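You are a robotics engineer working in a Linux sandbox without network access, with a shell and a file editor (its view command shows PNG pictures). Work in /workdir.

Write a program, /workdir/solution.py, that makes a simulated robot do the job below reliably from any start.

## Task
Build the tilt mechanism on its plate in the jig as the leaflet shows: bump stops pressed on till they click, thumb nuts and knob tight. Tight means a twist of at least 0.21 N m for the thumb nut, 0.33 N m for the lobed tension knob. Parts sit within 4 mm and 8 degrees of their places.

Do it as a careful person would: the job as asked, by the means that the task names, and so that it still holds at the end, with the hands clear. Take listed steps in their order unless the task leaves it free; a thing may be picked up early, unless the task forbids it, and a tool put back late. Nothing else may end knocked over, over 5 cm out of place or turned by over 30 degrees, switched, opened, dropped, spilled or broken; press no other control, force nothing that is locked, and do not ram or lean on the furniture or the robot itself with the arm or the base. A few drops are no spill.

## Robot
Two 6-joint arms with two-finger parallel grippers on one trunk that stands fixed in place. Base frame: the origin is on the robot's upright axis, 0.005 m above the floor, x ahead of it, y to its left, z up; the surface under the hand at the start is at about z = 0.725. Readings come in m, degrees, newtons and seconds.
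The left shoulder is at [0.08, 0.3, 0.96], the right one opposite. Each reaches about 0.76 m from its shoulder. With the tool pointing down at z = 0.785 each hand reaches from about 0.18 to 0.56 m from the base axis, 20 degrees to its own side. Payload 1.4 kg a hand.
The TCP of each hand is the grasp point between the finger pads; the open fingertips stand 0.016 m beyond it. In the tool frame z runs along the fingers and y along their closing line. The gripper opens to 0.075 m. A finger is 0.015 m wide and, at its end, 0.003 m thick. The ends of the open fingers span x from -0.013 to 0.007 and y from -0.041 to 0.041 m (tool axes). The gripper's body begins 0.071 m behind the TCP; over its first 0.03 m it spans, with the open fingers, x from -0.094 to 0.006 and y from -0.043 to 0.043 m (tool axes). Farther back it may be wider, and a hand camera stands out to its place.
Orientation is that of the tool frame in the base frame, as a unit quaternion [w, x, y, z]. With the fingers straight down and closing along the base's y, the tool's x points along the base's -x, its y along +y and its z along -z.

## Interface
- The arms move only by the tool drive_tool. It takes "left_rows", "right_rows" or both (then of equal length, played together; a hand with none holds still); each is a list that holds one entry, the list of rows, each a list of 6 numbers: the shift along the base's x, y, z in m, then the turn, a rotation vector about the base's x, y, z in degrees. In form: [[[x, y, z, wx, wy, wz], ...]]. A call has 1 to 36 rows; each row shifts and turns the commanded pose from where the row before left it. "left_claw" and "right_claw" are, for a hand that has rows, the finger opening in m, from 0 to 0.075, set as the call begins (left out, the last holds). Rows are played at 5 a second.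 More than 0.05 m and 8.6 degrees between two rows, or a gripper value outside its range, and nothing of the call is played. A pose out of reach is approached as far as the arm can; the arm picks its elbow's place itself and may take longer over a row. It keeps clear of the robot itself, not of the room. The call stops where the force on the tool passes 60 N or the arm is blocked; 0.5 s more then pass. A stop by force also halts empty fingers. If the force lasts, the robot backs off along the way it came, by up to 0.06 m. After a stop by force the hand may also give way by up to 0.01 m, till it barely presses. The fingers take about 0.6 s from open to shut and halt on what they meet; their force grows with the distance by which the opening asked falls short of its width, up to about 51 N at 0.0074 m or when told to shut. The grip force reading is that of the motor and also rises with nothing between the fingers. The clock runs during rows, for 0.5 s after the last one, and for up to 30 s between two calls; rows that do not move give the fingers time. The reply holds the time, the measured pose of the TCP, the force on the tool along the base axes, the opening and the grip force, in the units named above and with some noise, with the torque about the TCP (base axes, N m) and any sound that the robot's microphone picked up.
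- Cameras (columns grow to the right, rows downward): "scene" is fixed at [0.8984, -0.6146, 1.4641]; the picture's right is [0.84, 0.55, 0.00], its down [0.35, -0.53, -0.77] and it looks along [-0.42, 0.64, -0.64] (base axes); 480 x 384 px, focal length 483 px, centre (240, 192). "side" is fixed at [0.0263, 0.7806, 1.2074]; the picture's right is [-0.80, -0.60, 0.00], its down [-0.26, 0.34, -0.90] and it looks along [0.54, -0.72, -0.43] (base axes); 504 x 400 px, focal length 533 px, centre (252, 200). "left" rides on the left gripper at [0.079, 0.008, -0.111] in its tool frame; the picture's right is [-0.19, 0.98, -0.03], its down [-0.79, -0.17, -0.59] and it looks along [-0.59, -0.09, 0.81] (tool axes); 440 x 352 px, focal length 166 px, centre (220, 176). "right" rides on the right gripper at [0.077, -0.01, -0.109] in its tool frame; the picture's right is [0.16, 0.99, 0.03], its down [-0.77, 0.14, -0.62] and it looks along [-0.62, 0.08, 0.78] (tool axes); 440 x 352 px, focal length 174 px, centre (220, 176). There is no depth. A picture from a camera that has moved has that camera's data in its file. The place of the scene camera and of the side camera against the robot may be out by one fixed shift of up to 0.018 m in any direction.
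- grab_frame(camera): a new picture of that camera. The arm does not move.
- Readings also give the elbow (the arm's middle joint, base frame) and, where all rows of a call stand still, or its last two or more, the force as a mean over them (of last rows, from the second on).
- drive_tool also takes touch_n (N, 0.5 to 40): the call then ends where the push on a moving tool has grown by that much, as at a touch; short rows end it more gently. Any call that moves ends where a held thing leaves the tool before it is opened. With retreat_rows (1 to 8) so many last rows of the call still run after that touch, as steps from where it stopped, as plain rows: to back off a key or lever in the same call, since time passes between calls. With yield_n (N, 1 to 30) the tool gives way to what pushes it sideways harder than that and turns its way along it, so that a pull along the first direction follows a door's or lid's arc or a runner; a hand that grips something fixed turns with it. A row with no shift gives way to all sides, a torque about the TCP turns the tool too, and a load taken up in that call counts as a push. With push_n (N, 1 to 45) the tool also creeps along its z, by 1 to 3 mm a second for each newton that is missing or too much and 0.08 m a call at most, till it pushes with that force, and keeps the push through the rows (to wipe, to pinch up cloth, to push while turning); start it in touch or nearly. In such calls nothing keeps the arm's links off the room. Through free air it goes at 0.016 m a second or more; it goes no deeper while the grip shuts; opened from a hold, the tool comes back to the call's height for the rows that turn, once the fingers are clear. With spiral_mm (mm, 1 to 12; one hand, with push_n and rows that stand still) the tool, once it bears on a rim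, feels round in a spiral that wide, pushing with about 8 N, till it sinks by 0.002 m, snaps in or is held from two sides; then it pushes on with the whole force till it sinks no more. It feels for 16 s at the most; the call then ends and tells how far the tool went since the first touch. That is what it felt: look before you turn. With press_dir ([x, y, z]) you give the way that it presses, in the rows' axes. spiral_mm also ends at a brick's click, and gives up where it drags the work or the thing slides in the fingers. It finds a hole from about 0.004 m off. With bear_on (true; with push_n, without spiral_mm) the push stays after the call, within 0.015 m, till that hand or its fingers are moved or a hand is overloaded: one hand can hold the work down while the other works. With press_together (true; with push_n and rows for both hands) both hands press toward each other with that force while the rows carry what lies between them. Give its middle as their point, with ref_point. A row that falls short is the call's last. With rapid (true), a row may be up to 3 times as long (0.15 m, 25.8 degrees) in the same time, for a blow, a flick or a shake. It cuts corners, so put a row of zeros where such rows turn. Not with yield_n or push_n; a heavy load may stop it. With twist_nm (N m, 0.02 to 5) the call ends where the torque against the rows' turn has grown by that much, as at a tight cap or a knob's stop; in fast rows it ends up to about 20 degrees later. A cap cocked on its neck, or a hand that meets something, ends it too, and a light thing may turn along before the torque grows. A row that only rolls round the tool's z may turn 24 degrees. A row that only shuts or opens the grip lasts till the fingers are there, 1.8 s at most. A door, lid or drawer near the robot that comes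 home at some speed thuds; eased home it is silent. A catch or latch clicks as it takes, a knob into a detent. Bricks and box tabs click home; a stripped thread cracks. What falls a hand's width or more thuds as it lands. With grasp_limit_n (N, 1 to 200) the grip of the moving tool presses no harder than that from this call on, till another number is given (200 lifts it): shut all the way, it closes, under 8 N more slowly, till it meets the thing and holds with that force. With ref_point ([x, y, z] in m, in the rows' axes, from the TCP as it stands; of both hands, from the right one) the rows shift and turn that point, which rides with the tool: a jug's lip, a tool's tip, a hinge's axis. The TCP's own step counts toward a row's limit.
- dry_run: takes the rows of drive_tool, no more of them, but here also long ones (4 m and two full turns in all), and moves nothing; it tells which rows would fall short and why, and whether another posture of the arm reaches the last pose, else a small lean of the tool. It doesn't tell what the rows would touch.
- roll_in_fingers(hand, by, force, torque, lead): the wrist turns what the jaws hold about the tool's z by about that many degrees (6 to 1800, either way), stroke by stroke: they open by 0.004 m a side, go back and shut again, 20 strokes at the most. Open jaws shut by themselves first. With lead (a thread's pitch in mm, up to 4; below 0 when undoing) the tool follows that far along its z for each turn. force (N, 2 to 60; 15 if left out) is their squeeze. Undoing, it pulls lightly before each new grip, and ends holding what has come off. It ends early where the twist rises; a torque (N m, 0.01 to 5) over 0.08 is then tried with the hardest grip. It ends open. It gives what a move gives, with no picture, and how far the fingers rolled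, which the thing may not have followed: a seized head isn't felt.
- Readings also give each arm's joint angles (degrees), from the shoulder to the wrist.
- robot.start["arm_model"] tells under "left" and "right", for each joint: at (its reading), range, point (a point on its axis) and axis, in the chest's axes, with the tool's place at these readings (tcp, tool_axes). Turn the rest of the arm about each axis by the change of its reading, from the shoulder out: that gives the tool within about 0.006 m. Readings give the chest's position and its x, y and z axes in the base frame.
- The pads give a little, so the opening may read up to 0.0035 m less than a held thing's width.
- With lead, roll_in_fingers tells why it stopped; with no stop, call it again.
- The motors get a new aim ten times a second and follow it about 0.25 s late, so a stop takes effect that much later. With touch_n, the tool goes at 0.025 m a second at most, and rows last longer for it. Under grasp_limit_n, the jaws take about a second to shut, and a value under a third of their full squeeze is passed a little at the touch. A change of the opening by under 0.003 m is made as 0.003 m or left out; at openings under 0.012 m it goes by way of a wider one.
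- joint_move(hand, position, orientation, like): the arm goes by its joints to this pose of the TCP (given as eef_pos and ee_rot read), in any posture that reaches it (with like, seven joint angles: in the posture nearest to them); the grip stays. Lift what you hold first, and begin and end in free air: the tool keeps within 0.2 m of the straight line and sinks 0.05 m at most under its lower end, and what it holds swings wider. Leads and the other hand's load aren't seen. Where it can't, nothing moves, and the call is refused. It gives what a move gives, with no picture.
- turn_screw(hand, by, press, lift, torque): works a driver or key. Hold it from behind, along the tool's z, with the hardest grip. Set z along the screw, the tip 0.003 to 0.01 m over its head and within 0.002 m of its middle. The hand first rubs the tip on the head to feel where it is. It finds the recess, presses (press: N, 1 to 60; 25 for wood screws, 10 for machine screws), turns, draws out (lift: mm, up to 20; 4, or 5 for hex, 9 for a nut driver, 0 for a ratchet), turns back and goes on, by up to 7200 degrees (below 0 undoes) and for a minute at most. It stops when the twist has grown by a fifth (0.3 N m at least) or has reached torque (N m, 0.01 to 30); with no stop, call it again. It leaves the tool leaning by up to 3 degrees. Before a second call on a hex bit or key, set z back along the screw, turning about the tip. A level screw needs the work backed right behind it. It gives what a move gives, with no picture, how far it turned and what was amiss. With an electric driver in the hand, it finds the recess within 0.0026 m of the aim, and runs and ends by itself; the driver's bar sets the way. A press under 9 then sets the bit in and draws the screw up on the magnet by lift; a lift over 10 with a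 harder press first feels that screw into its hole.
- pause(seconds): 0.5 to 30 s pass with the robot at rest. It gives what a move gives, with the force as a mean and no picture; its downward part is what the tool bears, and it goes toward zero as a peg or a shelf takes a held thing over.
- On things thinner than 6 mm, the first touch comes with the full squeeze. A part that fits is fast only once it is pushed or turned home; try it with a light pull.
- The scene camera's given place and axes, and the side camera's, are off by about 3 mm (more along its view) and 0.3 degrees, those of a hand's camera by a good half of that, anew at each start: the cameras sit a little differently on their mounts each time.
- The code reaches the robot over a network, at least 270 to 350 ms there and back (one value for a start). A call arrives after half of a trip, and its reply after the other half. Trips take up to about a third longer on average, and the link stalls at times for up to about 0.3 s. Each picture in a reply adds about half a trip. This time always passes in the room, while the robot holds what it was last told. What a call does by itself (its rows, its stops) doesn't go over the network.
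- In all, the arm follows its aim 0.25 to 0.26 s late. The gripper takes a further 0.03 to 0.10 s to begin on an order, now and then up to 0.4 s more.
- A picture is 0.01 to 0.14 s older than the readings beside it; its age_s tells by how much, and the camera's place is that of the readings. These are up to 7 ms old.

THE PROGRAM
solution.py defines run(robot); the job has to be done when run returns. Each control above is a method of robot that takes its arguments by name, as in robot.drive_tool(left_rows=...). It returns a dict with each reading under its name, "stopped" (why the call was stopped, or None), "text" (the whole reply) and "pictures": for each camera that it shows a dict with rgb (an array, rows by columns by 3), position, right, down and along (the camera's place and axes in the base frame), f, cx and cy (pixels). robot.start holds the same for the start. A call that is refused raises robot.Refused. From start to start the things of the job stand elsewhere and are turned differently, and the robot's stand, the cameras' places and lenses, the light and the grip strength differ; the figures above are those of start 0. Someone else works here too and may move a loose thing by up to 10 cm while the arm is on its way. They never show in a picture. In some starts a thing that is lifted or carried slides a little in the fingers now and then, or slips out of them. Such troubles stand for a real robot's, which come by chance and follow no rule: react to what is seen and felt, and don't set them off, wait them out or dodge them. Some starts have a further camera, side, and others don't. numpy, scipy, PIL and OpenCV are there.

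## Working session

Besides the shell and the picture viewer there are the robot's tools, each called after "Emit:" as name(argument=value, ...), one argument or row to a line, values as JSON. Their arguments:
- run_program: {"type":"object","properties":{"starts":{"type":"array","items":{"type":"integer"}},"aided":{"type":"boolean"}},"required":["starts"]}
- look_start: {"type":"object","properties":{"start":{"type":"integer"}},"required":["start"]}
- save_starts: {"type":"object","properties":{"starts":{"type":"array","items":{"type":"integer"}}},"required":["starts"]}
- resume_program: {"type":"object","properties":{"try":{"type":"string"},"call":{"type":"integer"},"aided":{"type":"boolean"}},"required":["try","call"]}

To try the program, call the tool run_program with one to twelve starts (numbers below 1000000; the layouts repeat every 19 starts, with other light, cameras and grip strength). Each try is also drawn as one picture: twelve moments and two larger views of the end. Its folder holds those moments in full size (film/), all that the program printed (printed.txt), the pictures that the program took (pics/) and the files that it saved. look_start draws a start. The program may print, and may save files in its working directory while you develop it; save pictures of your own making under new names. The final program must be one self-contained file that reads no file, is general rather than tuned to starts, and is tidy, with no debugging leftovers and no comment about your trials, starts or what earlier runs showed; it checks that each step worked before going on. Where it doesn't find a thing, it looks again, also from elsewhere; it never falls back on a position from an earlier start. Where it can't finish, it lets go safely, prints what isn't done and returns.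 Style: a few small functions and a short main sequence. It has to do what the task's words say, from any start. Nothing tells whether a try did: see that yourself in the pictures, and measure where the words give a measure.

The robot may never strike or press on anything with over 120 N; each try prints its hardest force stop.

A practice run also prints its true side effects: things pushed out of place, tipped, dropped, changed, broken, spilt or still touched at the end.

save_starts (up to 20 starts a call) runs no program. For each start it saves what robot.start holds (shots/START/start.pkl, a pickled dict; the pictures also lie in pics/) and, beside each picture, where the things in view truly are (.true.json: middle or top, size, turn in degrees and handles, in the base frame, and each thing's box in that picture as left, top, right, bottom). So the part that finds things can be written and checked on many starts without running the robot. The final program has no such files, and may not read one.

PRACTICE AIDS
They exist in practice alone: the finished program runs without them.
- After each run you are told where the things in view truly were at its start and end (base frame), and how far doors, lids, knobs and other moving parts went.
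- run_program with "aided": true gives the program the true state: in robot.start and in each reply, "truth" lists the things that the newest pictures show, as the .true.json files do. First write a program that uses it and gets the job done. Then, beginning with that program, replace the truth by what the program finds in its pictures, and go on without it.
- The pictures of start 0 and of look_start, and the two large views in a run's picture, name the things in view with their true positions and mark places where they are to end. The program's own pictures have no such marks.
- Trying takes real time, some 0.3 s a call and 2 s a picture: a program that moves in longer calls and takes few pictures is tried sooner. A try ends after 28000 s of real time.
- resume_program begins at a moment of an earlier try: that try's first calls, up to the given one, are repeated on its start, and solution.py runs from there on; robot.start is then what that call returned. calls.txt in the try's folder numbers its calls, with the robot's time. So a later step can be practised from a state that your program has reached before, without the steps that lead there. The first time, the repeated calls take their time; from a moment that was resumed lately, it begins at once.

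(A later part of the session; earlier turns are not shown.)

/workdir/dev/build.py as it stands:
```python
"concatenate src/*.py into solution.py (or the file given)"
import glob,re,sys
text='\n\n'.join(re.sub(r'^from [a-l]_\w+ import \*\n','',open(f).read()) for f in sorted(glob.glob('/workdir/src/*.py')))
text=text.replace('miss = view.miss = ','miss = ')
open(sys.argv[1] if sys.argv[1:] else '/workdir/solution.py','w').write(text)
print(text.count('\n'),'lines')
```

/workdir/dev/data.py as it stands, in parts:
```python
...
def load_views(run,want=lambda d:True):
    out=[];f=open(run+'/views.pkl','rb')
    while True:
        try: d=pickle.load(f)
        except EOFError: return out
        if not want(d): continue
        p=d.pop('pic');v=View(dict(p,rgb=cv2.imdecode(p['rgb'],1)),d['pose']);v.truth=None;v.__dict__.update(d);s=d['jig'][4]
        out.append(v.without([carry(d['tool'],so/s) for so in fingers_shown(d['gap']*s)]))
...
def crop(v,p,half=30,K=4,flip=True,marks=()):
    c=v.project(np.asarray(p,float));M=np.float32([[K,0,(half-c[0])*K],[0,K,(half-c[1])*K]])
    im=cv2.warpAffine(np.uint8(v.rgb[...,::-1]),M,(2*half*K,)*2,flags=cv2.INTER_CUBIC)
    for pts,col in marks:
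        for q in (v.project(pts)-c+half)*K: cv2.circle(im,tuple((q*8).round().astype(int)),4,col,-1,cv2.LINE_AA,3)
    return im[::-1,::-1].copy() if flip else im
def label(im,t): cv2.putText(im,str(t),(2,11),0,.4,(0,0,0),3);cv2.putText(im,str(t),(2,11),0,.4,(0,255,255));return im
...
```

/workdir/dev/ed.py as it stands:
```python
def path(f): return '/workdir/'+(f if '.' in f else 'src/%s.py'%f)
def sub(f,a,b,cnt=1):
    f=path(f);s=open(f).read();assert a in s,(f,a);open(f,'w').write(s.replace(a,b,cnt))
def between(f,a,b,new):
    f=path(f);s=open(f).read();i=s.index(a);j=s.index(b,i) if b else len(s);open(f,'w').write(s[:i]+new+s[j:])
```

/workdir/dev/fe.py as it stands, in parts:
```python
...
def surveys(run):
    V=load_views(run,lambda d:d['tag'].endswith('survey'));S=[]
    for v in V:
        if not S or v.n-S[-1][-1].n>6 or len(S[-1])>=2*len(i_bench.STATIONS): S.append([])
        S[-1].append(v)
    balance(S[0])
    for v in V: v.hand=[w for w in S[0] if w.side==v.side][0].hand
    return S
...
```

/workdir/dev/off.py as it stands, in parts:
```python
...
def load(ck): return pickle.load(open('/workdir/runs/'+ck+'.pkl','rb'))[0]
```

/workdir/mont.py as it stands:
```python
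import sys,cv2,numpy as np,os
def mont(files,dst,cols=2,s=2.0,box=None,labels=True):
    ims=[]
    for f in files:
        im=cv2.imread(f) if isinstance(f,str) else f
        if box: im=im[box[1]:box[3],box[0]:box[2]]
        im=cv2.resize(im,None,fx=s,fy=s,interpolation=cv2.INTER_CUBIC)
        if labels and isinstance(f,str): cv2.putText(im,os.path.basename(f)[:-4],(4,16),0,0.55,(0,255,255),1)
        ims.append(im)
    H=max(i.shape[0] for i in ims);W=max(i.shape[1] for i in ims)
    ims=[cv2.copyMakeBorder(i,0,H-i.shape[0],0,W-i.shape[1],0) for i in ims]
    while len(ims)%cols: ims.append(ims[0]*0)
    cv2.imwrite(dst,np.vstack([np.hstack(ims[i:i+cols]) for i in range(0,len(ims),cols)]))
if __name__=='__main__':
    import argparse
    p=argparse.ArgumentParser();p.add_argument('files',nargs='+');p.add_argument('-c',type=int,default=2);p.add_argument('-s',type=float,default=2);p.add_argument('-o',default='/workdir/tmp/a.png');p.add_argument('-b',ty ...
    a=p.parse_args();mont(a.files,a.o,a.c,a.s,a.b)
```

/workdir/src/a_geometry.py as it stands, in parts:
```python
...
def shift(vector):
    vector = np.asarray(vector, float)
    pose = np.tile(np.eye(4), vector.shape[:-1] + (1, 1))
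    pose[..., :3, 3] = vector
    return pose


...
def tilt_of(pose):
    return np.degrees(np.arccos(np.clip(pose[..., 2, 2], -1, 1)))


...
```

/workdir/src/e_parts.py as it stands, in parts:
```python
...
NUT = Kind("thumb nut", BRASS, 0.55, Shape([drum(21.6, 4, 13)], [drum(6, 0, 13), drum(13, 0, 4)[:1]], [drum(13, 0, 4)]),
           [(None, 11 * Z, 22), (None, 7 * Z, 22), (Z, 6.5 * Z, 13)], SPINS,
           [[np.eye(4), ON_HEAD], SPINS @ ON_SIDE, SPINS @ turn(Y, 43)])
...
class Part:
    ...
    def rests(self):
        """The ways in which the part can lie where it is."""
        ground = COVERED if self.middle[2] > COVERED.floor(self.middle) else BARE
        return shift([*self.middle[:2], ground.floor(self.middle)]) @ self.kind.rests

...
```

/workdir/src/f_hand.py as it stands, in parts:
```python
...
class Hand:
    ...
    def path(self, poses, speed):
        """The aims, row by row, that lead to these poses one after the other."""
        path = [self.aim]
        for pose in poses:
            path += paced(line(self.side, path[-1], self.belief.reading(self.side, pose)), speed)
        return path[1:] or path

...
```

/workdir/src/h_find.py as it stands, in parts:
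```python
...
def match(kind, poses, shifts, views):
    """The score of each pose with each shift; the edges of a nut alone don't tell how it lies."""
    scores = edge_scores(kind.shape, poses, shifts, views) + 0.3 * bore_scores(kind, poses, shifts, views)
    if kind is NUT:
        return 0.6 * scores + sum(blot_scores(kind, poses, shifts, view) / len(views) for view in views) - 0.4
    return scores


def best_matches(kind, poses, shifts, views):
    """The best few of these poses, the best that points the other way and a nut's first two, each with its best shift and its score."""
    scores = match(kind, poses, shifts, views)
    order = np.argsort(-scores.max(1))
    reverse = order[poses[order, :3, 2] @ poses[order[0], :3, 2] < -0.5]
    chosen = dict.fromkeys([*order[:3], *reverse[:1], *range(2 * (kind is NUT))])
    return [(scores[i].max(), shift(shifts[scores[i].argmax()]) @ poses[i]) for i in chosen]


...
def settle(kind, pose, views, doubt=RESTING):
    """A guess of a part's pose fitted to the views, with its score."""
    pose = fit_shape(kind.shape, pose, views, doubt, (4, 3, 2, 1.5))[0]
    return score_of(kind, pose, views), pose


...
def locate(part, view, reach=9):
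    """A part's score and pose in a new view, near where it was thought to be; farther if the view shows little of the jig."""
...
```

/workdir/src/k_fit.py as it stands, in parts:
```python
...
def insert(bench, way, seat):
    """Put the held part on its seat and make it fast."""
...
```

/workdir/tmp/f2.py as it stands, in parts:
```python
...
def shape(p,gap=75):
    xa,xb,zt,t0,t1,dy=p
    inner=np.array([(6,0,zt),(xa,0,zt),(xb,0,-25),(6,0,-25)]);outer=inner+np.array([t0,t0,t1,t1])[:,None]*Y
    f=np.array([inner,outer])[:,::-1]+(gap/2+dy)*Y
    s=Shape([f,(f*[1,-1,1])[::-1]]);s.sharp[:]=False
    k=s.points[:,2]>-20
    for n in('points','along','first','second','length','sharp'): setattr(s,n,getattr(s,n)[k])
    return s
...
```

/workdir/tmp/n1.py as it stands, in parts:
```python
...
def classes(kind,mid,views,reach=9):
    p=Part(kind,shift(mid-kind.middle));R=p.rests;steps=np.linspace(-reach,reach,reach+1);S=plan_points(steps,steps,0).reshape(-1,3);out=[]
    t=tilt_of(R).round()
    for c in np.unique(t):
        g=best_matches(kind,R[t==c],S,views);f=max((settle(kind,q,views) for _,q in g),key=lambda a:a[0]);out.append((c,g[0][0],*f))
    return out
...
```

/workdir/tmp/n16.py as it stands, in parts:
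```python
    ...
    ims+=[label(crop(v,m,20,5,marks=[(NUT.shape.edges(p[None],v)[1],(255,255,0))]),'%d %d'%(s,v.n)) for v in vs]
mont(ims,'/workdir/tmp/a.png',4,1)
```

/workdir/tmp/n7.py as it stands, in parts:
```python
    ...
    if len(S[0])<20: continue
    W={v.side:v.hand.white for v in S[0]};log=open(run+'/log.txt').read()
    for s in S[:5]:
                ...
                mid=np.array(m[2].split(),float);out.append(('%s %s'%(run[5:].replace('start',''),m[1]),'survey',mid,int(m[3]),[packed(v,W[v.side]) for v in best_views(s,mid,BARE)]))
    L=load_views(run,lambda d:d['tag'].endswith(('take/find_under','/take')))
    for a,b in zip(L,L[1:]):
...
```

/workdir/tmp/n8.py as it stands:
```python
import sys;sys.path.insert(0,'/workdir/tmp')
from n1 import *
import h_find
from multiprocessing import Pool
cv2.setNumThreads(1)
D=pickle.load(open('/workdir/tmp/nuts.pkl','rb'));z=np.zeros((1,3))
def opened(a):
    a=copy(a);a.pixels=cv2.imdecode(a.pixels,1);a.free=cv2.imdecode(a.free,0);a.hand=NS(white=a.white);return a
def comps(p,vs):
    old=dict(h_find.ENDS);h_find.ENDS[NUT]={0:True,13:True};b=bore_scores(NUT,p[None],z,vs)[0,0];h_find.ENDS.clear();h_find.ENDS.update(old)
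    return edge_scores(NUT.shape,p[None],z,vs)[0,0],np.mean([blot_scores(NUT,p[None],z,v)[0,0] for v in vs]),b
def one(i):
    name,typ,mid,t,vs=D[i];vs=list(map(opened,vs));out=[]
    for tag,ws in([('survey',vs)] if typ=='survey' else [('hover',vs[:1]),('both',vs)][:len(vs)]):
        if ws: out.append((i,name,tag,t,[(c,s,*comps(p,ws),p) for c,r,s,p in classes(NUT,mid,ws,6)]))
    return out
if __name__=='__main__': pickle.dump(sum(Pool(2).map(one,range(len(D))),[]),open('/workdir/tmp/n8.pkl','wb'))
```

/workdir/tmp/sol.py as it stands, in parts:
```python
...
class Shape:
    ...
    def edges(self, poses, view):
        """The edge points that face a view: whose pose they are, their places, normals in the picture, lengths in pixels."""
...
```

```bash
cd /workdir && (ALL=1 N=3 timeout 570 python3 dev/fe.py '031_start23' '031_start72' '031_start5' '031_start1'  2>&1 | sed -E 's/^([^ ]+ [0-9]+s).*(nut:[^;]*;).*/\1 \2/' | cut -c1-200); python3 - <<'E'
import sys;sys.path.insert(0,'/workdir/dev')
from data import *
for f in sorted(glob.glob('runs/031_*/fe_*.pkl')): print(f[5:],[int(tilt_of(p)) for n,p,s in pickle.load(open(f,'rb'))[0] if n=='thumb nut'])
print(match(NUT,NUT.rests,np.zeros((3,3)),[]).shape,len(best_matches(NUT,NUT.rests,np.zeros((3,3)),[])),settle(NUT,NUT.rests[0],[])[0])
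E
```

```text
031_start1@54 22s nut:101,93,88,77;
031_start1@300 23s nut:110,105,104,85;
031_start1@407 29s nut:104,95,79,55;
031_start23@54 21s nut:106,104,103,99;
031_start23@130 23s nut:109,101,94,98;
031_start23@300 21s nut:104,104,100,79;
031_start5@54 28s nut:80,72,66,60;
031_start5@224 33s nut:103,80,62,61;
031_start5@334 62s nut:61,55|2:51[-93,-34]t91 32[-93,-365]t90;
031_start72@54 22s nut:88,80,79,78;
031_start72@190 22s nut:101,91,90,77;
031_start72@297 41s nut:83,65|2:52[162,-202]t90 38[156,308]t0;
031_start1/fe_300.pkl [1, 1, 0, 2]
031_start1/fe_407.pkl [1, 2, 2, 1]
031_start1/fe_54.pkl [0, 0, 1, 90]
031_start23/fe_130.pkl [3, 1, 1, 46]
031_start23/fe_300.pkl [0, 0, 0, 0]
031_start23/fe_54.pkl [2, 1, 2, 45]
031_start5/fe_224.pkl [0, 0, 2, 3]
031_start5/fe_334.pkl [2, 90]
031_start5/fe_54.pkl [0, 1, 1, 2]
031_start72/fe_190.pkl [0, 1, 2, 0]
031_start72/fe_297.pkl [1, 90]
031_start72/fe_54.pkl [0, 0, 1, 2]
(50, 3) 3 -0.2
```

```bash
cd /workdir && cat > tmp/n17.py <<'E'
import sys,re;sys.path.insert(0,'/workdir/tmp')
from n8 import *
from fe import surveys
ims=[]
for run in sorted(glob.glob('runs/031_*')):
    S=surveys(run)[0];V=load_views(run,lambda d:d['tag'].endswith('find_under'))
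    for l in open(run+'/log.txt'):
        g=re.match(r' *(\d+).*> move_part  nut\[([^]]*)\] t(\d+)',l)
        if not g or int(g[3])<20: continue
        v=[v for v in V if v.n>int(g[1])][0];v.hand=[w for w in S if w.side==v.side][0].hand;m=np.array(g[2].split(),float)
        p=Part(NUT,shift(m-NUT.middle));p.pose=p.rests[0];s,q=locate(p,v)
        print(run[5:],v.n,'was',g[3],'->',round(tilt_of(q)),round(s,2),np.array([x[2] for x in classes(NUT,m,[v],5)]))
        ims.append(label(crop(v,m,20,4,marks=[(NUT.shape.edges(q[None],v)[1],(255,255,0))]),'%s %d t%d'%(run[14:],v.n,tilt_of(q))))
mont(ims,'/workdir/tmp/a.png',7,1)
E
python3 tmp/n17.py
```

```text
Traceback (most recent call last):
  File "/workdir/tmp/n17.py", line 12, in <module>
    print(run[5:],v.n,'was',g[3],'->',round(tilt_of(q)),round(s,2),np.array([x[2] for x in classes(NUT,m,[v],5)]))
                                                                                           ~~~~~~~^^^^^^^^^^^^^
  File "/workdir/tmp/n1.py", line 12, in classes
    g=best_matches(kind,R[t==c],S,views);f=max((settle(kind,q,views) for _,q in g),key=lambda a:a[0]);out.append((c,g[0][0],*f))
  File "/workdir/src/h_find.py", line 90, in best_matches
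    return [(scores[i].max(), shift(shifts[scores[i].argmax()]) @ poses[i]) for i in chosen]
             ~~~~~~^^^
IndexError: index 1 is out of bounds for axis 0 with size 1
```

View /workdir/tmp/a.png

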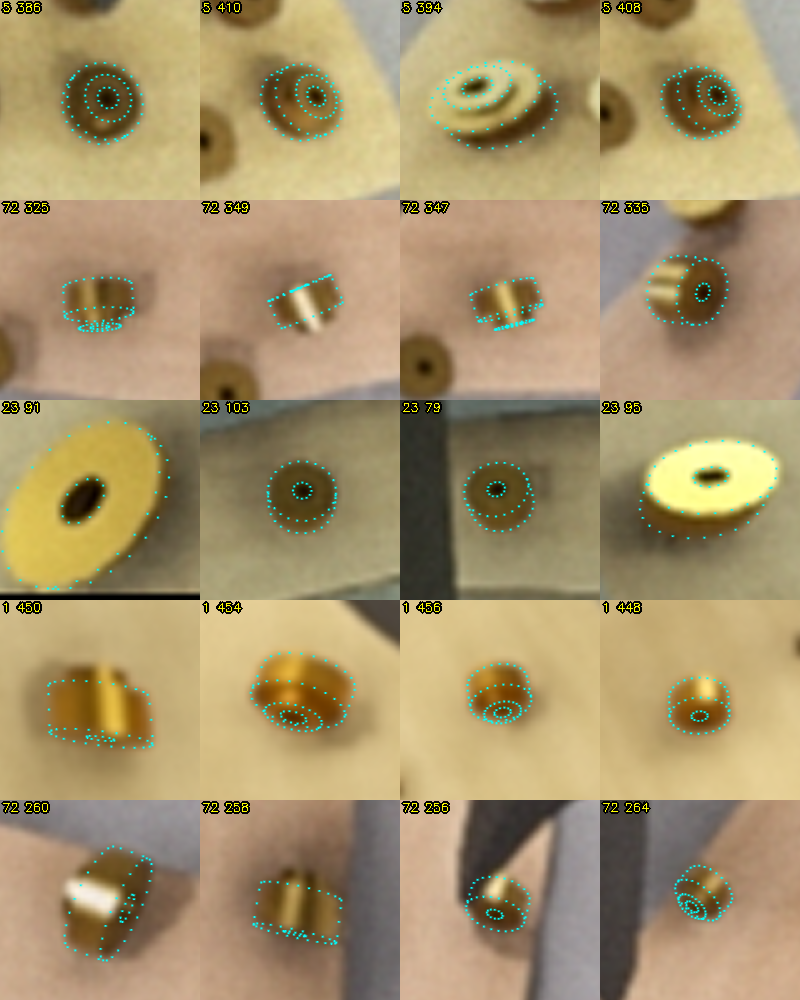

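```bash
cd /workdir && python3 - <<'E'
import sys;sys.path.insert(0,'dev')
from ed import *
sub('h_find','*range(2 * (kind is NUT))]','*order[(order < 2) & (kind is NUT)]]')
E
python3 tmp/n17.py
```

```text
031_start1 136 was 90 -> 91 0.96 [0.65 0.78 0.96 0.55]
031_start1 413 was 42 -> 40 0.91 [0.75 0.91 0.68 0.56]
031_start1 432 was 43 -> 92 0.96 [0.71 0.87 0.96 0.7 ]
031_start1 434 was 92 -> 0 0.58 [0.58 0.59 0.6  0.64]
031_start1 436 was 180 -> 92 0.79 [0.61 0.71 0.79 0.65]
031_start115 135 was 89 -> 90 0.97 [0.63 0.74 0.97 0.52]
031_start115 365 was 89 -> 90 0.92 [0.67 0.78 0.92 0.65]
031_start115 387 was 91 -> 90 0.47 [0.37 0.39 0.53 0.33]
031_start115 406 was 89 -> 90 1.02 [0.59 0.83 1.02 0.64]
031_start23 191 was 46 -> 45 0.89 [0.69 0.89 0.3  0.67]
031_start23 414 was 90 -> 0 0.52 [0.5  0.55 0.62 0.49]
031_start23 434 was 91 -> 90 0.94 [0.61 0.78 0.94 0.5 ]
031_start23 454 was 92 -> 89 0.61 [0.45 0.47 0.61 0.47]
031_start46 402 was 90 -> 88 -0.07 [-0.25 -0.2  -0.18 -0.27]
031_start46 462 was 90 -> 90 1.04 [0.53 0.79 1.04 0.35]
031_start46 482 was 92 -> 179 0.59 [0.49 0.58 0.68 0.59]
031_start5 345 was 91 -> 89 0.79 [0.52 0.66 0.79 0.53]
031_start5 366 was 91 -> 89 0.77 [0.59 0.71 0.77 0.57]
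031_start72 306 was 90 -> 90 0.9 [0.63 0.71 0.9  0.6 ]
```

View /workdir/tmp/a.png

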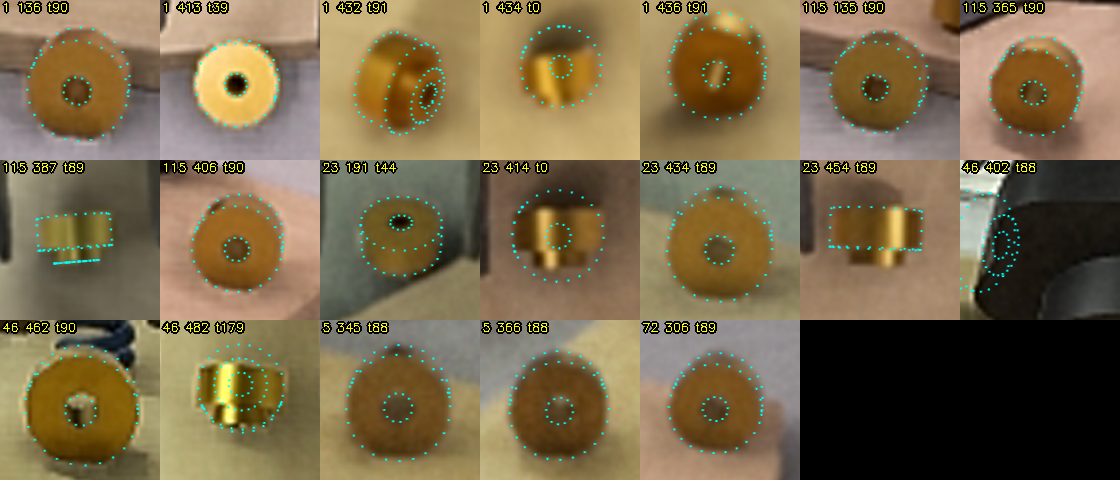

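```bash
cd /workdir && python3 dev/build.py && python3 dev/lint.py solution.py; cp solution.py old/solution_033.py; rm -rf old/src_033; cp -r src old/src_033; timeout 400 python3 dev/dry.py 3 2>&1 | grep -v "Not fitted" | tail -3 | cut -c1-200; grep -n "^import\|^from\|open(" solution.py
```

```text
2054 lines
unused [] twice ['PLATE']
unused attrs set() []
move_part long 25
widths [(120, 68), (130, 19), (140, 5)]
Not done: the jig is not to be found.
9:from collections import defaultdict, namedtuple
10:from contextlib import suppress
11:from copy import copy
12:from itertools import product
14:import cv2
15:import numpy as np
16:from scipy.ndimage import gaussian_filter1d
17:from scipy.spatial.transform import Rotation
```

Emit:
run_program(
  starts=[120,121,122,123,124,125,126,127,128,129],
)

```text
start 120: the program ran to its end; ended at 3075 s after 1232 calls; force stops 0; side effects: none; picture: runs/033_start120/film.png
truly, at the start (base frame, m): saddle bush middle [0.64, 0.252, 0.758], turned -171.0 degrees; saddle bush middle [0.554, 0.21, 0.758], turned -155.0 degrees; pivot pin middle [0.467, 0.295, 0.766], turned -87.0 degrees; small spring middle [0.414, 0.079, 0.754], turned 49.0 degrees; height lever rod middle [0.53, 0.355, 0.766], turned -87.0 degrees; spacer sleeve middle [0.528, 0.164, 0.762], turned -139.0 degrees; spacer sleeve middle [0.416, 0.215, 0.762], turned -55.0 degrees; spacer sleeve middle [0.621, 0.204, 0.762], turned 35.0 degrees; spacer sleeve middle [0.646, 0.178, 0.762], turned 143.0 degrees; mechanism cover middle [0.525, -0.236, 0.773], turned 95.0 degrees; tension spring middle [0.681, 0.088, 0.767], turned 172.0 degrees; thrust disc middle [0.624, -0.214, 0.757], turned -87.0 degrees; bump stop middle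 [0.406, 0.16, 0.755], turned 142.0 degrees; bump stop middle [0.666, 0.29, 0.755], turned -163.0 degrees; thumb nut middle [0.444, -0.18, 0.753], turned -3.0 degrees; thumb nut middle [0.418, -0.106, 0.753], turned 141.0 degrees
truly, at the end (base frame, m): saddle bush middle [0.469, 0.012, 0.762], turned 92.0 degrees; saddle bush middle [0.528, 0.014, 0.762], turned -89.0 degrees; pivot pin middle [0.5, 0.013, 0.766], turned -88.0 degrees; small spring middle [0.498, 0.04, 0.758], turned -81.0 degrees; height lever rod middle [0.546, 0.053, 0.768], turned -89.0 degrees; spacer sleeve middle [0.474, -0.07, 0.766], turned 63.0 degrees; spacer sleeve middle [0.47, 0.094, 0.766], turned 126.0 degrees; spacer sleeve middle [0.524, 0.095, 0.766], turned 36.0 degrees; spacer sleeve middle [0.528, -0.068, 0.766], turned -52.0 degrees; mechanism cover middle [0.499, 0.013, 0.795], turned -89.0 degrees; tension spring middle [0.499, -0.021, 0.803], turned 100.0 degrees; thrust disc middle [0.5, -0.023, 0.827], turned 141.0 degrees; bump stop middle [0.529, -0.022, 0.761], turned -115.0 degrees; bump stop middle [0.471, -0.023, 0.761], turned -73.0 degrees; thumb nut middle [0.47, 0.094, 0.79], turned 26.0 degrees; thumb nut middle [0.524, 0.095, 0.79], turned -26.0 degrees
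Trying anew: the bump stop is not where it was.

start 121: the program ran to its end; ended at 2466 s after 1133 calls; force stops 0; side effects: none; picture: runs/033_start121/film.png
truly, at the start (base frame, m): saddle bush middle [0.395, -0.236, 0.743], turned 43.0 degrees; saddle bush middle [0.371, -0.007, 0.731], turned -42.0 degrees; pivot pin middle [0.485, 0.171, 0.75], turned -96.0 degrees; small spring middle [0.692, 0.176, 0.739], turned -58.0 degrees; height lever rod middle [0.554, 0.218, 0.75], turned -96.0 degrees; spacer sleeve middle [0.65, 0.147, 0.746], turned -159.0 degrees; spacer sleeve middle [0.47, 0.063, 0.746], turned -50.0 degrees; spacer sleeve middle [0.669, -0.139, 0.735], turned -154.0 degrees; spacer sleeve middle [0.685, 0.038, 0.735], turned 178.0 degrees; mechanism cover middle [0.46, -0.37, 0.755], turned -34.0 degrees; tension spring middle [0.655, -0.007, 0.751], turned 105.0 degrees; thrust disc middle [0.555, -0.336, 0.742], turned -96.0 degrees; bump stop middle [0.389, 0.076, 0.732], turned 167.0 degrees; bump stop middle [0.659, 0.192, 0.74], turned 153.0 degrees; thumb nut middle [0.358, -0.142, 0.727], turned -123.0 degrees; thumb nut middle [0.351, -0.202, 0.727], turned -32.0 degrees
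truly, at the end (base frame, m): saddle bush middle [0.502, -0.104, 0.747], turned 83.0 degrees; saddle bush middle [0.446, -0.097, 0.746], turned -96.0 degrees; pivot pin middle [0.468, 0.176, 0.75], turned -96.0 degrees; small spring middle [0.689, 0.178, 0.727], turned -101.0 degrees; height lever rod middle [0.467, 0.23, 0.746], turned 156.0 degrees; spacer sleeve middle [0.635, 0.149, 0.746], turned -160.0 degrees; spacer sleeve middle [0.454, 0.068, 0.746], turned -50.0 degrees; spacer sleeve middle [0.669, -0.139, 0.735], turned -154.0 degrees; spacer sleeve middle [0.632, 0.211, 0.746], turned -106.0 degrees; mechanism cover middle [0.438, -0.364, 0.755], turned -35.0 degrees; tension spring middle [0.637, -0.004, 0.751], turned 105.0 degrees; thrust disc middle [0.533, -0.332, 0.742], turned -97.0 degrees; bump stop middle [0.443, -0.131, 0.746], turned 161.0 degrees; bump stop middle [0.499, -0.137, 0.746], turned -112.0 degrees; thumb nut middle [0.456, -0.261, 0.738], turned -146.0 degrees; thumb nut middle [0.35, -0.42, 0.738], turned -8.0 degrees
Trying anew: the bump stop lies otherwise than thought.
Trying anew: the bump stop lies otherwise than thought.
Trying anew: the bump stop lies otherwise than thought.
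Trying anew: the bump stop lies otherwise than thought.
Trying anew: the bump stop is not where it was.
Trying anew: the bump stop lies otherwise than thought.
Trying anew: the bump stop lies otherwise than thought.
Trying anew: the bump stop lies otherwise than thought.
Trying anew: the pivot pin is not where it was.
Trying anew: the pivot pin is not between the fingers.
Trying anew: the pivot pin is not where it was.
Trying anew: the pivot pin lies otherwise than thought.
Not done: a pivot pin could not be fitted.
Not fitted: a pivot pin.
Not fitted: a small spring.
Not fitted: a height lever rod.
Not fitted: a spacer sleeve.
Not fitted: a spacer sleeve.
Not fitted: a spacer sleeve.
Not fitted: a spacer sleeve.
Not fitted: a mechanism cover.
Not fitted: a thumb nut.
Not fitted: a thumb nut.
Not fitted: a thumb nut.
Not fitted: a thumb nut.
Not fitted: a tension spring.
Not fitted: a thrust disc.
Not fitted: a tension knob.

start 122: the program ran to its end; ended at 3266 s after 1268 calls; force stops 0; side effects: none; picture: runs/033_start122/film.png
truly, at the start (base frame, m): saddle bush middle [0.686, 0.198, 0.759], turned 73.0 degrees; saddle bush middle [0.565, 0.167, 0.759], turned 55.0 degrees; pivot pin middle [0.494, 0.227, 0.766], turned 83.0 degrees; small spring middle [0.588, 0.195, 0.755], turned -179.0 degrees; height lever rod middle [0.565, 0.274, 0.766], turned -97.0 degrees; spacer sleeve middle [0.474, 0.082, 0.762], turned -154.0 degrees; spacer sleeve middle [0.609, 0.21, 0.762], turned 150.0 degrees; spacer sleeve middle [0.677, 0.106, 0.762], turned -20.0 degrees; spacer sleeve middle [0.651, 0.077, 0.762], turned -121.0 degrees; mechanism cover middle [0.469, -0.278, 0.774], turned 81.0 degrees; tension spring middle [0.62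, -0.038, 0.767], turned -129.0 degrees; thrust disc middle [0.557, -0.289, 0.758], turned -97.0 degrees; bump stop middle [0.374, -0.004, 0.744], turned -60.0 degrees; bump stop middle [0.711, 0.151, 0.744], turned 31.0 degrees; thumb nut middle [0.379, -0.188, 0.754], turned -173.0 degrees; thumb nut middle [0.383, -0.1, 0.754], turned -122.0 degrees
truly, at the end (base frame, m): saddle bush middle [0.447, -0.042, 0.762], turned -97.0 degrees; saddle bush middle [0.503, -0.048, 0.762], turned 83.0 degrees; pivot pin middle [0.474, -0.045, 0.766], turned 83.0 degrees; small spring middle [0.478, -0.019, 0.759], turned -74.0 degrees; height lever rod middle [0.525, -0.013, 0.768], turned -97.0 degrees; spacer sleeve middle [0.44, -0.121, 0.766], turned -175.0 degrees; spacer sleeve middle [0.511, 0.031, 0.766], turned 33.0 degrees; spacer sleeve middle [0.458, 0.037, 0.766], turned -115.0 degrees; spacer sleeve middle [0.492, -0.127, 0.766], turned -145.0 degrees; mechanism cover middle [0.475, -0.045, 0.795], turned -96.0 degrees; tension spring middle [0.471, -0.08, 0.803], turned 75.0 degrees; thrust disc middle [0.471, -0.079, 0.826], turned 128.0 degrees; bump stop middle [0.5, -0.083, 0.762], turned 10.0 degrees; bump stop middle [0.443, -0.076, 0.762], turned 23.0 degrees; thumb nut middle [0.458, 0.037, 0.79], turned -140.0 degrees; thumb nut middle [0.511, 0.031, 0.79], turned -11.0 degrees
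Trying anew: the bump stop lies otherwise than thought.
Trying anew: the bump stop lies otherwise than thought.

start 123: the program ran to its end; ended at 4927 s after 1932 calls; force stops 0; side effects: none; picture: runs/033_start123/film.png
truly, at the start (base frame, m): saddle bush middle [0.396, -0.041, 0.746], turned -54.0 degrees; saddle bush middle [0.505, 0.116, 0.757], turned -83.0 degrees; pivot pin middle [0.468, 0.236, 0.764], turned -86.0 degrees; small spring middle [0.414, 0.147, 0.754], turned -17.0 degrees; height lever rod middle [0.526, 0.294, 0.764], turned -86.0 degrees; spacer sleeve middle [0.593, 0.25, 0.761], turned 2.0 degrees; spacer sleeve middle [0.647, 0.262, 0.761], turned 169.0 degrees; spacer sleeve middle [0.706, -0.083, 0.75], turned -61.0 degrees; spacer sleeve middle [0.659, 0.157, 0.761], turned -41.0 degrees; mechanism cover middle [0.528, -0.285, 0.772], turned 100.0 degrees; tension spring middle [0.68, -0.017, 0.765], turned -156.0 degrees; thrust disc middle [0.626, -0.245, 0.756], turned -86.0 degrees; bump stop middle [0.503, 0.158, 0.754], turned 162.0 degrees; bump stop middle [0.557, 0.243, 0.754], turned 135.0 degrees; thumb nut middle [0.389, 0.02, 0.742], turned -5.0 degrees; thumb nut middle [0.405, -0.172, 0.742], turned -144.0 degrees
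truly, at the end (base frame, m): saddle bush middle [0.472, -0.021, 0.761], turned 94.0 degrees; saddle bush middle [0.529, -0.018, 0.761], turned -86.0 degrees; pivot pin middle [0.49, -0.02, 0.768], turned -86.0 degrees; small spring middle [0.499, 0.006, 0.758], turned 147.0 degrees; height lever rod middle [0.545, 0.021, 0.766], turned -87.0 degrees; spacer sleeve middle [0.532, -0.095, 0.764], turned 161.0 degrees; spacer sleeve middle [0.47, 0.056, 0.764], turned -179.0 degrees; spacer sleeve middle [0.523, 0.06, 0.764], turned 176.0 degrees; spacer sleeve middle [0.48, -0.099, 0.764], turned 97.0 degrees; mechanism cover middle [0.501, -0.019, 0.792], turned -86.0 degrees; tension spring middle [0.502, -0.053, 0.8], turned 129.0 degrees; thrust disc middle [0.504, -0.053, 0.823], turned -161.0 degrees; bump stop middle [0.531, -0.051, 0.76], turned -165.0 degrees; bump stop middle [0.476, -0.054, 0.76], turned -132.0 degrees; thumb nut middle [0.522, 0.06, 0.788], turned 18.0 degrees; thumb nut middle [0.47, 0.057, 0.788], turned 35.0 degrees
Trying anew: the saddle bush lies otherwise than thought.
Trying anew: the saddle bush is not where it was.
Trying anew: the pivot pin does not go on.
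Trying anew: the spacer sleeve lies otherwise than thought.
Trying anew: the spacer sleeve lies otherwise than thought.
Trying anew: the spacer sleeve is not where it was.
Trying anew: the spacer sleeve lies otherwise than thought.
Trying anew: the spacer sleeve lies otherwise than thought.
Trying anew: the spacer sleeve lies otherwise than thought.
Trying anew: the spacer sleeve lies otherwise than thought.

start 124: the program ran to its end; ended at 3258 s after 1271 calls; force stops 0; side effects: none; picture: runs/033_start124/film.png
truly, at the start (base frame, m): saddle bush middle [0.564, 0.186, 0.753], turned 153.0 degrees; saddle bush middle [0.43, -0.023, 0.737], turned 168.0 degrees; pivot pin middle [0.49, 0.309, 0.76], turned -85.0 degrees; small spring middle [0.636, 0.332, 0.749], turned 135.0 degrees; height lever rod middle [0.547, 0.369, 0.76], turned -85.0 degrees; spacer sleeve middle [0.497, 0.263, 0.756], turned 77.0 degrees; spacer sleeve middle [0.624, 0.273, 0.756], turned 4.0 degrees; spacer sleeve middle [0.665, 0.231, 0.756], turned 78.0 degrees; spacer sleeve middle [0.668, -0.012, 0.756], turned 53.0 degrees; mechanism cover middle [0.551, -0.207, 0.768], turned 101.0 degrees; tension spring middle [0.719, -0.097, 0.761], turned 24.0 degrees; thrust disc middle [0.656, -0.172, 0.752], turned -85.0 degrees; bump stop middle [0.44, 0.161, 0.75], turned -143.0 degrees; bump stop middle [0.462, 0.246, 0.75], turned 159.0 degrees; thumb nut middle [0.445, 0.077, 0.748], turned 76.0 degrees; thumb nut middle [0.444, -0.171, 0.737], turned 96.0 degrees
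truly, at the end (base frame, m): saddle bush middle [0.551, 0.046, 0.757], turned -89.0 degrees; saddle bush middle [0.495, 0.045, 0.756], turned -89.0 degrees; pivot pin middle [0.522, 0.045, 0.76], turned -89.0 degrees; small spring middle [0.523, 0.072, 0.753], turned -79.0 degrees; height lever rod middle [0.568, 0.084, 0.762], turned -89.0 degrees; spacer sleeve middle [0.497, 0.123, 0.76], turned 83.0 degrees; spacer sleeve middle [0.549, 0.124, 0.76], turned -14.0 degrees; spacer sleeve middle [0.551, -0.032, 0.76], turned -120.0 degrees; spacer sleeve middle [0.499, -0.033, 0.76], turned -85.0 degrees; mechanism cover middle [0.524, 0.046, 0.788], turned -89.0 degrees; tension spring middle [0.525, 0.012, 0.796], turned -134.0 degrees; thrust disc middle [0.524, 0.013, 0.819], turned 122.0 degrees; bump stop middle [0.552, 0.012, 0.756], turned 105.0 degrees; bump stop middle [0.496, 0.012, 0.756], turned 156.0 degrees; thumb nut middle [0.549, 0.124, 0.784], turned -115.0 degrees; thumb nut middle [0.496, 0.123, 0.784], turned 142.0 degrees

start 125: the program ran to its end; ended at 2875 s after 1122 calls; force stops 0; side effects: none; picture: runs/033_start125/film.png
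truly, at the start (base frame, m): saddle bush middle [0.678, 0.283, 0.75], turned 78.0 degrees; saddle bush middle [0.395, 0.137, 0.75], turned 51.0 degrees; pivot pin middle [0.47, 0.362, 0.758], turned 90.0 degrees; small spring middle [0.414, 0.212, 0.747], turned 20.0 degrees; height lever rod middle [0.536, 0.418, 0.758], turned -90.0 degrees; spacer sleeve middle [0.652, 0.328, 0.754], turned -148.0 degrees; spacer sleeve middle [0.546, 0.241, 0.754], turned 0.0 degrees; spacer sleeve middle [0.635, 0.169, 0.754], turned -73.0 degrees; spacer sleeve middle [0.65, -0.071, 0.754], turned -135.0 degrees; mechanism cover middle [0.515, -0.166, 0.766], turned -112.0 degrees; tension spring middle [0.625, 0.21, 0.759], turned 158.0 degrees; thrust disc middle [0.597, -0.158, 0.749], turned 117.0 degrees; bump stop middle [0.379, 0.183, 0.735], turned -32.0 degrees; bump stop middle [0.45, 0.259, 0.747], turned -152.0 degrees; thumb nut middle [0.392, -0.061, 0.746], turned -173.0 degrees; thumb nut middle [0.437, -0.16, 0.746], turned -143.0 degrees
truly, at the end (base frame, m): saddle bush middle [0.459, 0.073, 0.754], turned 91.0 degrees; saddle bush middle [0.517, 0.074, 0.754], turned 91.0 degrees; pivot pin middle [0.489, 0.074, 0.758], turned 90.0 degrees; small spring middle [0.487, 0.101, 0.751], turned 105.0 degrees; height lever rod middle [0.537, 0.113, 0.76], turned -90.0 degrees; spacer sleeve middle [0.516, 0.156, 0.758], turned 14.0 degrees; spacer sleeve middle [0.46, 0.156, 0.758], turned 4.0 degrees; spacer sleeve middle [0.516, -0.008, 0.758], turned 106.0 degrees; spacer sleeve middle [0.46, -0.009, 0.758], turned -112.0 degrees; mechanism cover middle [0.488, 0.073, 0.787], turned -90.0 degrees; tension spring middle [0.488, 0.039, 0.796], turned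 -55.0 degrees; thrust disc middle [0.489, 0.038, 0.82], turned -46.0 degrees; bump stop middle [0.518, 0.038, 0.754], turned -105.0 degrees; bump stop middle [0.459, 0.038, 0.754], turned 121.0 degrees; thumb nut middle [0.461, 0.156, 0.783], turned 68.0 degrees; thumb nut middle [0.516, -0.009, 0.783], turned 162.0 degrees

start 126: the program ran to its end; ended at 3141 s after 1253 calls; force stops 0; side effects: none; picture: runs/033_start126/film.png
truly, at the start (base frame, m): saddle bush middle [0.481, 0.204, 0.748], turned 101.0 degrees; saddle bush middle [0.396, 0.12, 0.736], turned -146.0 degrees; pivot pin middle [0.462, 0.317, 0.755], turned -84.0 degrees; small spring middle [0.402, 0.213, 0.744], turned -131.0 degrees; height lever rod middle [0.518, 0.377, 0.755], turned -84.0 degrees; spacer sleeve middle [0.621, 0.313, 0.751], turned -128.0 degrees; spacer sleeve middle [0.672, 0.341, 0.74], turned -3.0 degrees; spacer sleeve middle [0.618, 0.152, 0.751], turned 89.0 degrees; spacer sleeve middle [0.615, 0.243, 0.751], turned 60.0 degrees; mechanism cover middle [0.566, -0.211, 0.762], turned -89.0 degrees; tension spring middle [0.665, 0.153, 0.756], turned 0.0 degrees; thrust disc middle [0.635, -0.158, 0.747], turned -84.0 degrees; bump stop middle [0.497, 0.259, 0.745], turned -162.0 degrees; bump stop middle [0.42, 0.177, 0.745], turned -67.0 degrees; thumb nut middle [0.402, -0.017, 0.732], turned 4.0 degrees; thumb nut middle [0.393, 0.05, 0.732], turned 53.0 degrees
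truly, at the end (base frame, m): saddle bush middle [0.534, 0.053, 0.752], turned 96.0 degrees; saddle bush middle [0.479, 0.046, 0.751], turned 96.0 degrees; pivot pin middle [0.507, 0.05, 0.755], turned -84.0 degrees; small spring middle [0.504, 0.076, 0.748], turned 41.0 degrees; height lever rod middle [0.548, 0.091, 0.757], turned -84.0 degrees; spacer sleeve middle [0.473, 0.125, 0.755], turned -144.0 degrees; spacer sleeve middle [0.524, 0.13, 0.755], turned -154.0 degrees; spacer sleeve middle [0.489, -0.031, 0.755], turned -112.0 degrees; spacer sleeve middle [0.54, -0.025, 0.755], turned -136.0 degrees; mechanism cover middle [0.507, 0.049, 0.783], turned -84.0 degrees; tension spring middle [0.509, 0.016, 0.791], turned 136.0 degrees; thrust disc middle [0.51, 0.016, 0.813], turned -155.0 degrees; bump stop middle [0.482, 0.014, 0.751], turned 21.0 degrees; bump stop middle [0.538, 0.019, 0.751], turned 71.0 degrees; thumb nut middle [0.525, 0.13, 0.779], turned -177.0 degrees; thumb nut middle [0.54, -0.025, 0.779], turned -120.0 degrees

start 127: the program ran to its end; ended at 3174 s after 1305 calls; force stops 0; side effects: none; picture: runs/033_start127/film.png
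truly, at the start (base frame, m): saddle bush middle [0.484, 0.063, 0.749], turned -3.0 degrees; saddle bush middle [0.435, 0.019, 0.749], turned 89.0 degrees; pivot pin middle [0.493, 0.195, 0.756], turned -89.0 degrees; small spring middle [0.642, 0.174, 0.745], turned 32.0 degrees; height lever rod middle [0.557, 0.252, 0.756], turned -89.0 degrees; spacer sleeve middle [0.499, 0.092, 0.753], turned -164.0 degrees; spacer sleeve middle [0.425, -0.026, 0.753], turned 52.0 degrees; spacer sleeve middle [0.704, -0.069, 0.753], turned 116.0 degrees; spacer sleeve middle [0.73, -0.116, 0.733], turned 109.0 degrees; mechanism cover middle [0.553, -0.32, 0.764], turned 98.0 degrees; tension spring middle [0.624, 0.12, 0.757], turned -122.0 degrees; thrust disc middle [0.629, -0.313, 0.748], turned -112.0 degrees; bump stop middle [0.424, 0.092, 0.746], turned 151.0 degrees; bump stop middle [0.556, 0.077, 0.746], turned 161.0 degrees; thumb nut middle [0.632, -0.404, 0.744], turned -94.0 degrees; thumb nut middle [0.449, -0.293, 0.744], turned -124.0 degrees
truly, at the end (base frame, m): saddle bush middle [0.488, -0.083, 0.753], turned -89.0 degrees; saddle bush middle [0.546, -0.082, 0.753], turned 91.0 degrees; pivot pin middle [0.516, -0.082, 0.756], turned -89.0 degrees; height lever rod middle [0.565, -0.043, 0.758], turned -90.0 degrees; spacer sleeve middle [0.545, -0.163, 0.756], turned 164.0 degrees; spacer sleeve middle [0.492, -0.164, 0.756], turned -157.0 degrees; spacer sleeve middle [0.489, -0.002, 0.756], turned -21.0 degrees; spacer sleeve middle [0.543, 0.0, 0.756], turned -123.0 degrees; mechanism cover middle [0.517, -0.081, 0.785], turned -90.0 degrees; tension spring middle [0.517, -0.118, 0.794], turned -27.0 degrees; thrust disc middle [0.518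, -0.116, 0.817], turned 103.0 degrees; bump stop middle [0.546, -0.116, 0.752], turned -144.0 degrees; bump stop middle [0.489, -0.117, 0.752], turned -8.0 degrees; thumb nut middle [0.545, -0.163, 0.781], turned -116.0 degrees; thumb nut middle [0.543, -0.001, 0.781], turned 166.0 degrees; thumb nut middle [0.491, -0.163, 0.781], turned 138.0 degrees
Trying anew: the tension knob lies otherwise than thought.

start 128: the program ran to its end; ended at 3142 s after 1294 calls; force stops 0; side effects: none; picture: runs/033_start128/film.png
truly, at the start (base frame, m): saddle bush middle [0.357, 0.035, 0.735], turned -44.0 degrees; saddle bush middle [0.48, 0.171, 0.746], turned -165.0 degrees; pivot pin middle [0.428, 0.254, 0.754], turned 96.0 degrees; small spring middle [0.629, 0.275, 0.743], turned -100.0 degrees; height lever rod middle [0.486, 0.316, 0.754], turned -84.0 degrees; spacer sleeve middle [0.526, 0.207, 0.75], turned 2.0 degrees; spacer sleeve middle [0.477, 0.126, 0.75], turned 151.0 degrees; spacer sleeve middle [0.616, -0.039, 0.75], turned -142.0 degrees; spacer sleeve middle [0.63, 0.153, 0.75], turned -5.0 degrees; mechanism cover middle [0.534, -0.262, 0.762], turned 94.0 degrees; tension spring middle [0.635, -0.134, 0.755], turned -50.0 degrees; thrust disc middle [0.609, -0.239, 0.746], turned -84.0 degrees; bump stop middle [0.348, 0.137, 0.734], turned -165.0 degrees; bump stop middle [0.421, 0.109, 0.744], turned -17.0 degrees; thumb nut middle [0.373, -0.076, 0.731], turned -102.0 degrees; thumb nut middle [0.393, -0.109, 0.742], turned 179.0 degrees
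truly, at the end (base frame, m): saddle bush middle [0.453, -0.018, 0.75], turned -83.0 degrees; saddle bush middle [0.51, -0.011, 0.75], turned -84.0 degrees; pivot pin middle [0.481, -0.014, 0.754], turned 97.0 degrees; small spring middle [0.479, 0.013, 0.747], turned -148.0 degrees; height lever rod middle [0.523, 0.029, 0.756], turned -84.0 degrees; spacer sleeve middle [0.446, 0.063, 0.754], turned -6.0 degrees; spacer sleeve middle [0.518, -0.092, 0.754], turned 166.0 degrees; spacer sleeve middle [0.464, -0.098, 0.754], turned -124.0 degrees; spacer sleeve middle [0.5, 0.069, 0.754], turned 156.0 degrees; mechanism cover middle [0.482, -0.014, 0.783], turned -84.0 degrees; tension spring middle [0.485, -0.048, 0.792], turned 163.0 degrees; thrust disc middle [0.486, -0.049, 0.815], turned -115.0 degrees; bump stop middle [0.457, -0.052, 0.75], turned 5.0 degrees; bump stop middle [0.515, -0.046, 0.75], turned -77.0 degrees; thumb nut middle [0.5, 0.068, 0.779], turned -120.0 degrees; thumb nut middle [0.447, 0.063, 0.779], turned 23.0 degrees
Trying anew: the small spring lies otherwise than thought.
Trying anew: the left hand did not get through.
Trying anew: the left hand did not get through.
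Trying anew: the small spring lies otherwise than thought.
Trying anew: the small spring lies otherwise than thought.
Trying anew: the small spring lies otherwise than thought.

start 129: the program ran to its end; ended at 2814 s after 1085 calls; force stops 0; side effects: none; picture: runs/033_start129/film.png
truly, at the start (base frame, m): saddle bush middle [0.616, 0.308, 0.743], turned -88.0 degrees; saddle bush middle [0.406, 0.189, 0.743], turned -101.0 degrees; pivot pin middle [0.455, 0.31, 0.75], turned 95.0 degrees; small spring middle [0.646, 0.339, 0.739], turned 148.0 degrees; height lever rod middle [0.515, 0.371, 0.75], turned -85.0 degrees; spacer sleeve middle [0.428, 0.267, 0.747], turned 47.0 degrees; spacer sleeve middle [0.562, 0.324, 0.747], turned 54.0 degrees; spacer sleeve middle [0.629, 0.207, 0.747], turned 16.0 degrees; spacer sleeve middle [0.64, 0.256, 0.747], turned -102.0 degrees; mechanism cover middle [0.539, -0.2, 0.758], turned -78.0 degrees; tension spring middle [0.647, -0.024, 0.751], turned -94.0 degrees; thrust disc middle [0.627, -0.186, 0.742], turned -85.0 degrees; bump stop middle [0.488, 0.211, 0.74], turned 134.0 degrees; bump stop middle [0.4, 0.152, 0.74], turned -64.0 degrees; thumb nut middle [0.439, -0.208, 0.738], turned 119.0 degrees; thumb nut middle [0.698, -0.263, 0.738], turned 165.0 degrees
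truly, at the end (base frame, m): saddle bush middle [0.466, 0.032, 0.747], turned 95.0 degrees; saddle bush middle [0.524, 0.037, 0.747], turned -86.0 degrees; pivot pin middle [0.497, 0.035, 0.75], turned 95.0 degrees; small spring middle [0.493, 0.062, 0.743], turned 101.0 degrees; height lever rod middle [0.54, 0.077, 0.752], turned -86.0 degrees; spacer sleeve middle [0.462, 0.113, 0.75], turned 47.0 degrees; spacer sleeve middle [0.516, 0.117, 0.75], turned -86.0 degrees; spacer sleeve middle [0.474, -0.048, 0.75], turned -13.0 degrees; spacer sleeve middle [0.528, -0.044, 0.75], turned 58.0 degrees; mechanism cover middle [0.496, 0.034, 0.779], turned -86.0 degrees; tension spring middle [0.497, 0.001, 0.788], turned 118.0 degrees; thrust disc middle [0.497, 0.0, 0.811], turned -85.0 degrees; bump stop middle [0.526, 0.002, 0.746], turned -138.0 degrees; bump stop middle [0.469, -0.002, 0.746], turned 155.0 degrees; thumb nut middle [0.516, 0.117, 0.775], turned -5.0 degrees; thumb nut middle [0.528, -0.044, 0.775], turned 105.0 degrees
```

```bash
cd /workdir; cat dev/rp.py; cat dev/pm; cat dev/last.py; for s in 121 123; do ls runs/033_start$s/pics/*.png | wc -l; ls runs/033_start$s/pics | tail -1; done
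```

```text
"replay the pictures of a self-contained run through the belief: rp.py START PICDIR [last]"
import sys;sys.path.insert(0,'/workdir/dev')
from data import *
from i_bench import *
import json
def replay(i,d,last=9999,each=None):
    class R: start=pickle.load(open(f'/workdir/shots/{i}/start.pkl','rb'))
    r=R();B=Bench(r);H={h.side:h for h in B.hands};out=[];gf=d+'/gaps.pkl';gaps=pickle.load(open(gf,'rb')) if os.path.exists(gf) else {};prev=0
    for f in sorted(glob.glob(d+'/*.png'),key=lambda f:int(os.path.basename(f).split('_')[0])):
        n,side=os.path.basename(f)[:-4].split('_');n=int(n)
        if n==0 or side not in H: continue
        if n>last: break
        p=json.load(open(f[:-3]+'json'));p['rgb']=cv2.imread(f)[...,::-1].copy();h=H[side];T=camera_pose(p)@inv(h.mount)
        if n not in gaps:
            v=View(p,scaled(B.belief.seat(side,h.mount),B.belief.size));sc=[]
            for g in GAPS: sc.append(edge_scores(FS[g],np.eye(4)[None],np.zeros((1,3)),[v])[0,0])
            gaps[n]=75 if n<56 else GAPS[np.argmax(sc)]
        if n-prev>50 and n<900:
            B.belief.mean[[0,1,3]]=398,0,0;B.belief.doubt_jig(10)
        prev=n
        h.take({side+'_ee_rot':np.roll(Rotation.from_matrix(T[:3,:3]).as_quat(),1),side+'_eef_pos':place_of(T)/1e3,side+'_gripper_width':gaps[n]/1e3})
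        r.grab_frame=lambda camera:{'pictures':{camera:p}}
        v=h.look([]);v.n,v.side,v.tool,v.gap,v.jig,v.err=n,side,h.pose,h.gap,B.belief.mean[:5].copy(),B.belief.errors(side).copy();out.append(v)
        if each: each(B,v)
    pickle.dump(gaps,open(gf,'wb'));return out
GAPS=list(range(0,50,2))+[54,60,66,75];FS={}
for g in GAPS:
    FS[g]=s=Shape(fingers_shown(g)[:2]);s.sharp[:]=False
if __name__=='__main__':
    V=replay(int(sys.argv[1]),sys.argv[2],int(sys.argv[3]))
    for v in V: v.hand=None
    pickle.dump(V,open('/workdir/tmp/rp.pkl','wb'))
#!/usr/bin/env python3
"pm DIR cols K n... : crops round the fingertips of saved pictures (B=l,t,r,b for another box)"
import sys,glob,cv2,os;sys.path.insert(0,'/workdir')
from mont import mont
d,c,K=sys.argv[1:4];ims=[];l,t,r,b=eval(os.environ.get('B','120,90,320,260'))
for n in sys.argv[4:]:
    f=glob.glob('%s/%03d_*.png'%(d,int(n)))[0];im=cv2.resize(cv2.imread(f)[t:b,l:r][::-1,::-1],None,fx=float(K),fy=float(K),interpolation=cv2.INTER_CUBIC)
    cv2.putText(im,os.path.basename(f)[:-4],(4,14),0,.5,(0,255,255));ims.append(im)
mont(ims,'/workdir/tmp/a.png',int(c),1)
"last.py RUN: the last hand picture over the finished work in each try"
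import sys,glob,os,cv2;sys.path.insert(0,'/workdir')
from mont import mont
ims=[]
for d in sorted(glob.glob('/workdir/runs/%s_*'%sys.argv[1])):
    F=sorted(glob.glob(d+'/pics/*.png'),key=lambda f:int(os.path.basename(f).split('_')[0]))
    im=cv2.resize(cv2.imread(F[-int((sys.argv+['5'])[2])])[20:230,50:350],None,fx=2,fy=2,interpolation=cv2.INTER_CUBIC);cv2.putText(im,d[-3:],(4,20),0,.7,(0,255,255),2);ims.append(im)
mont(ims,'/workdir/tmp/a.png',3,1)
401
998_right.png
492
999_right.png
```

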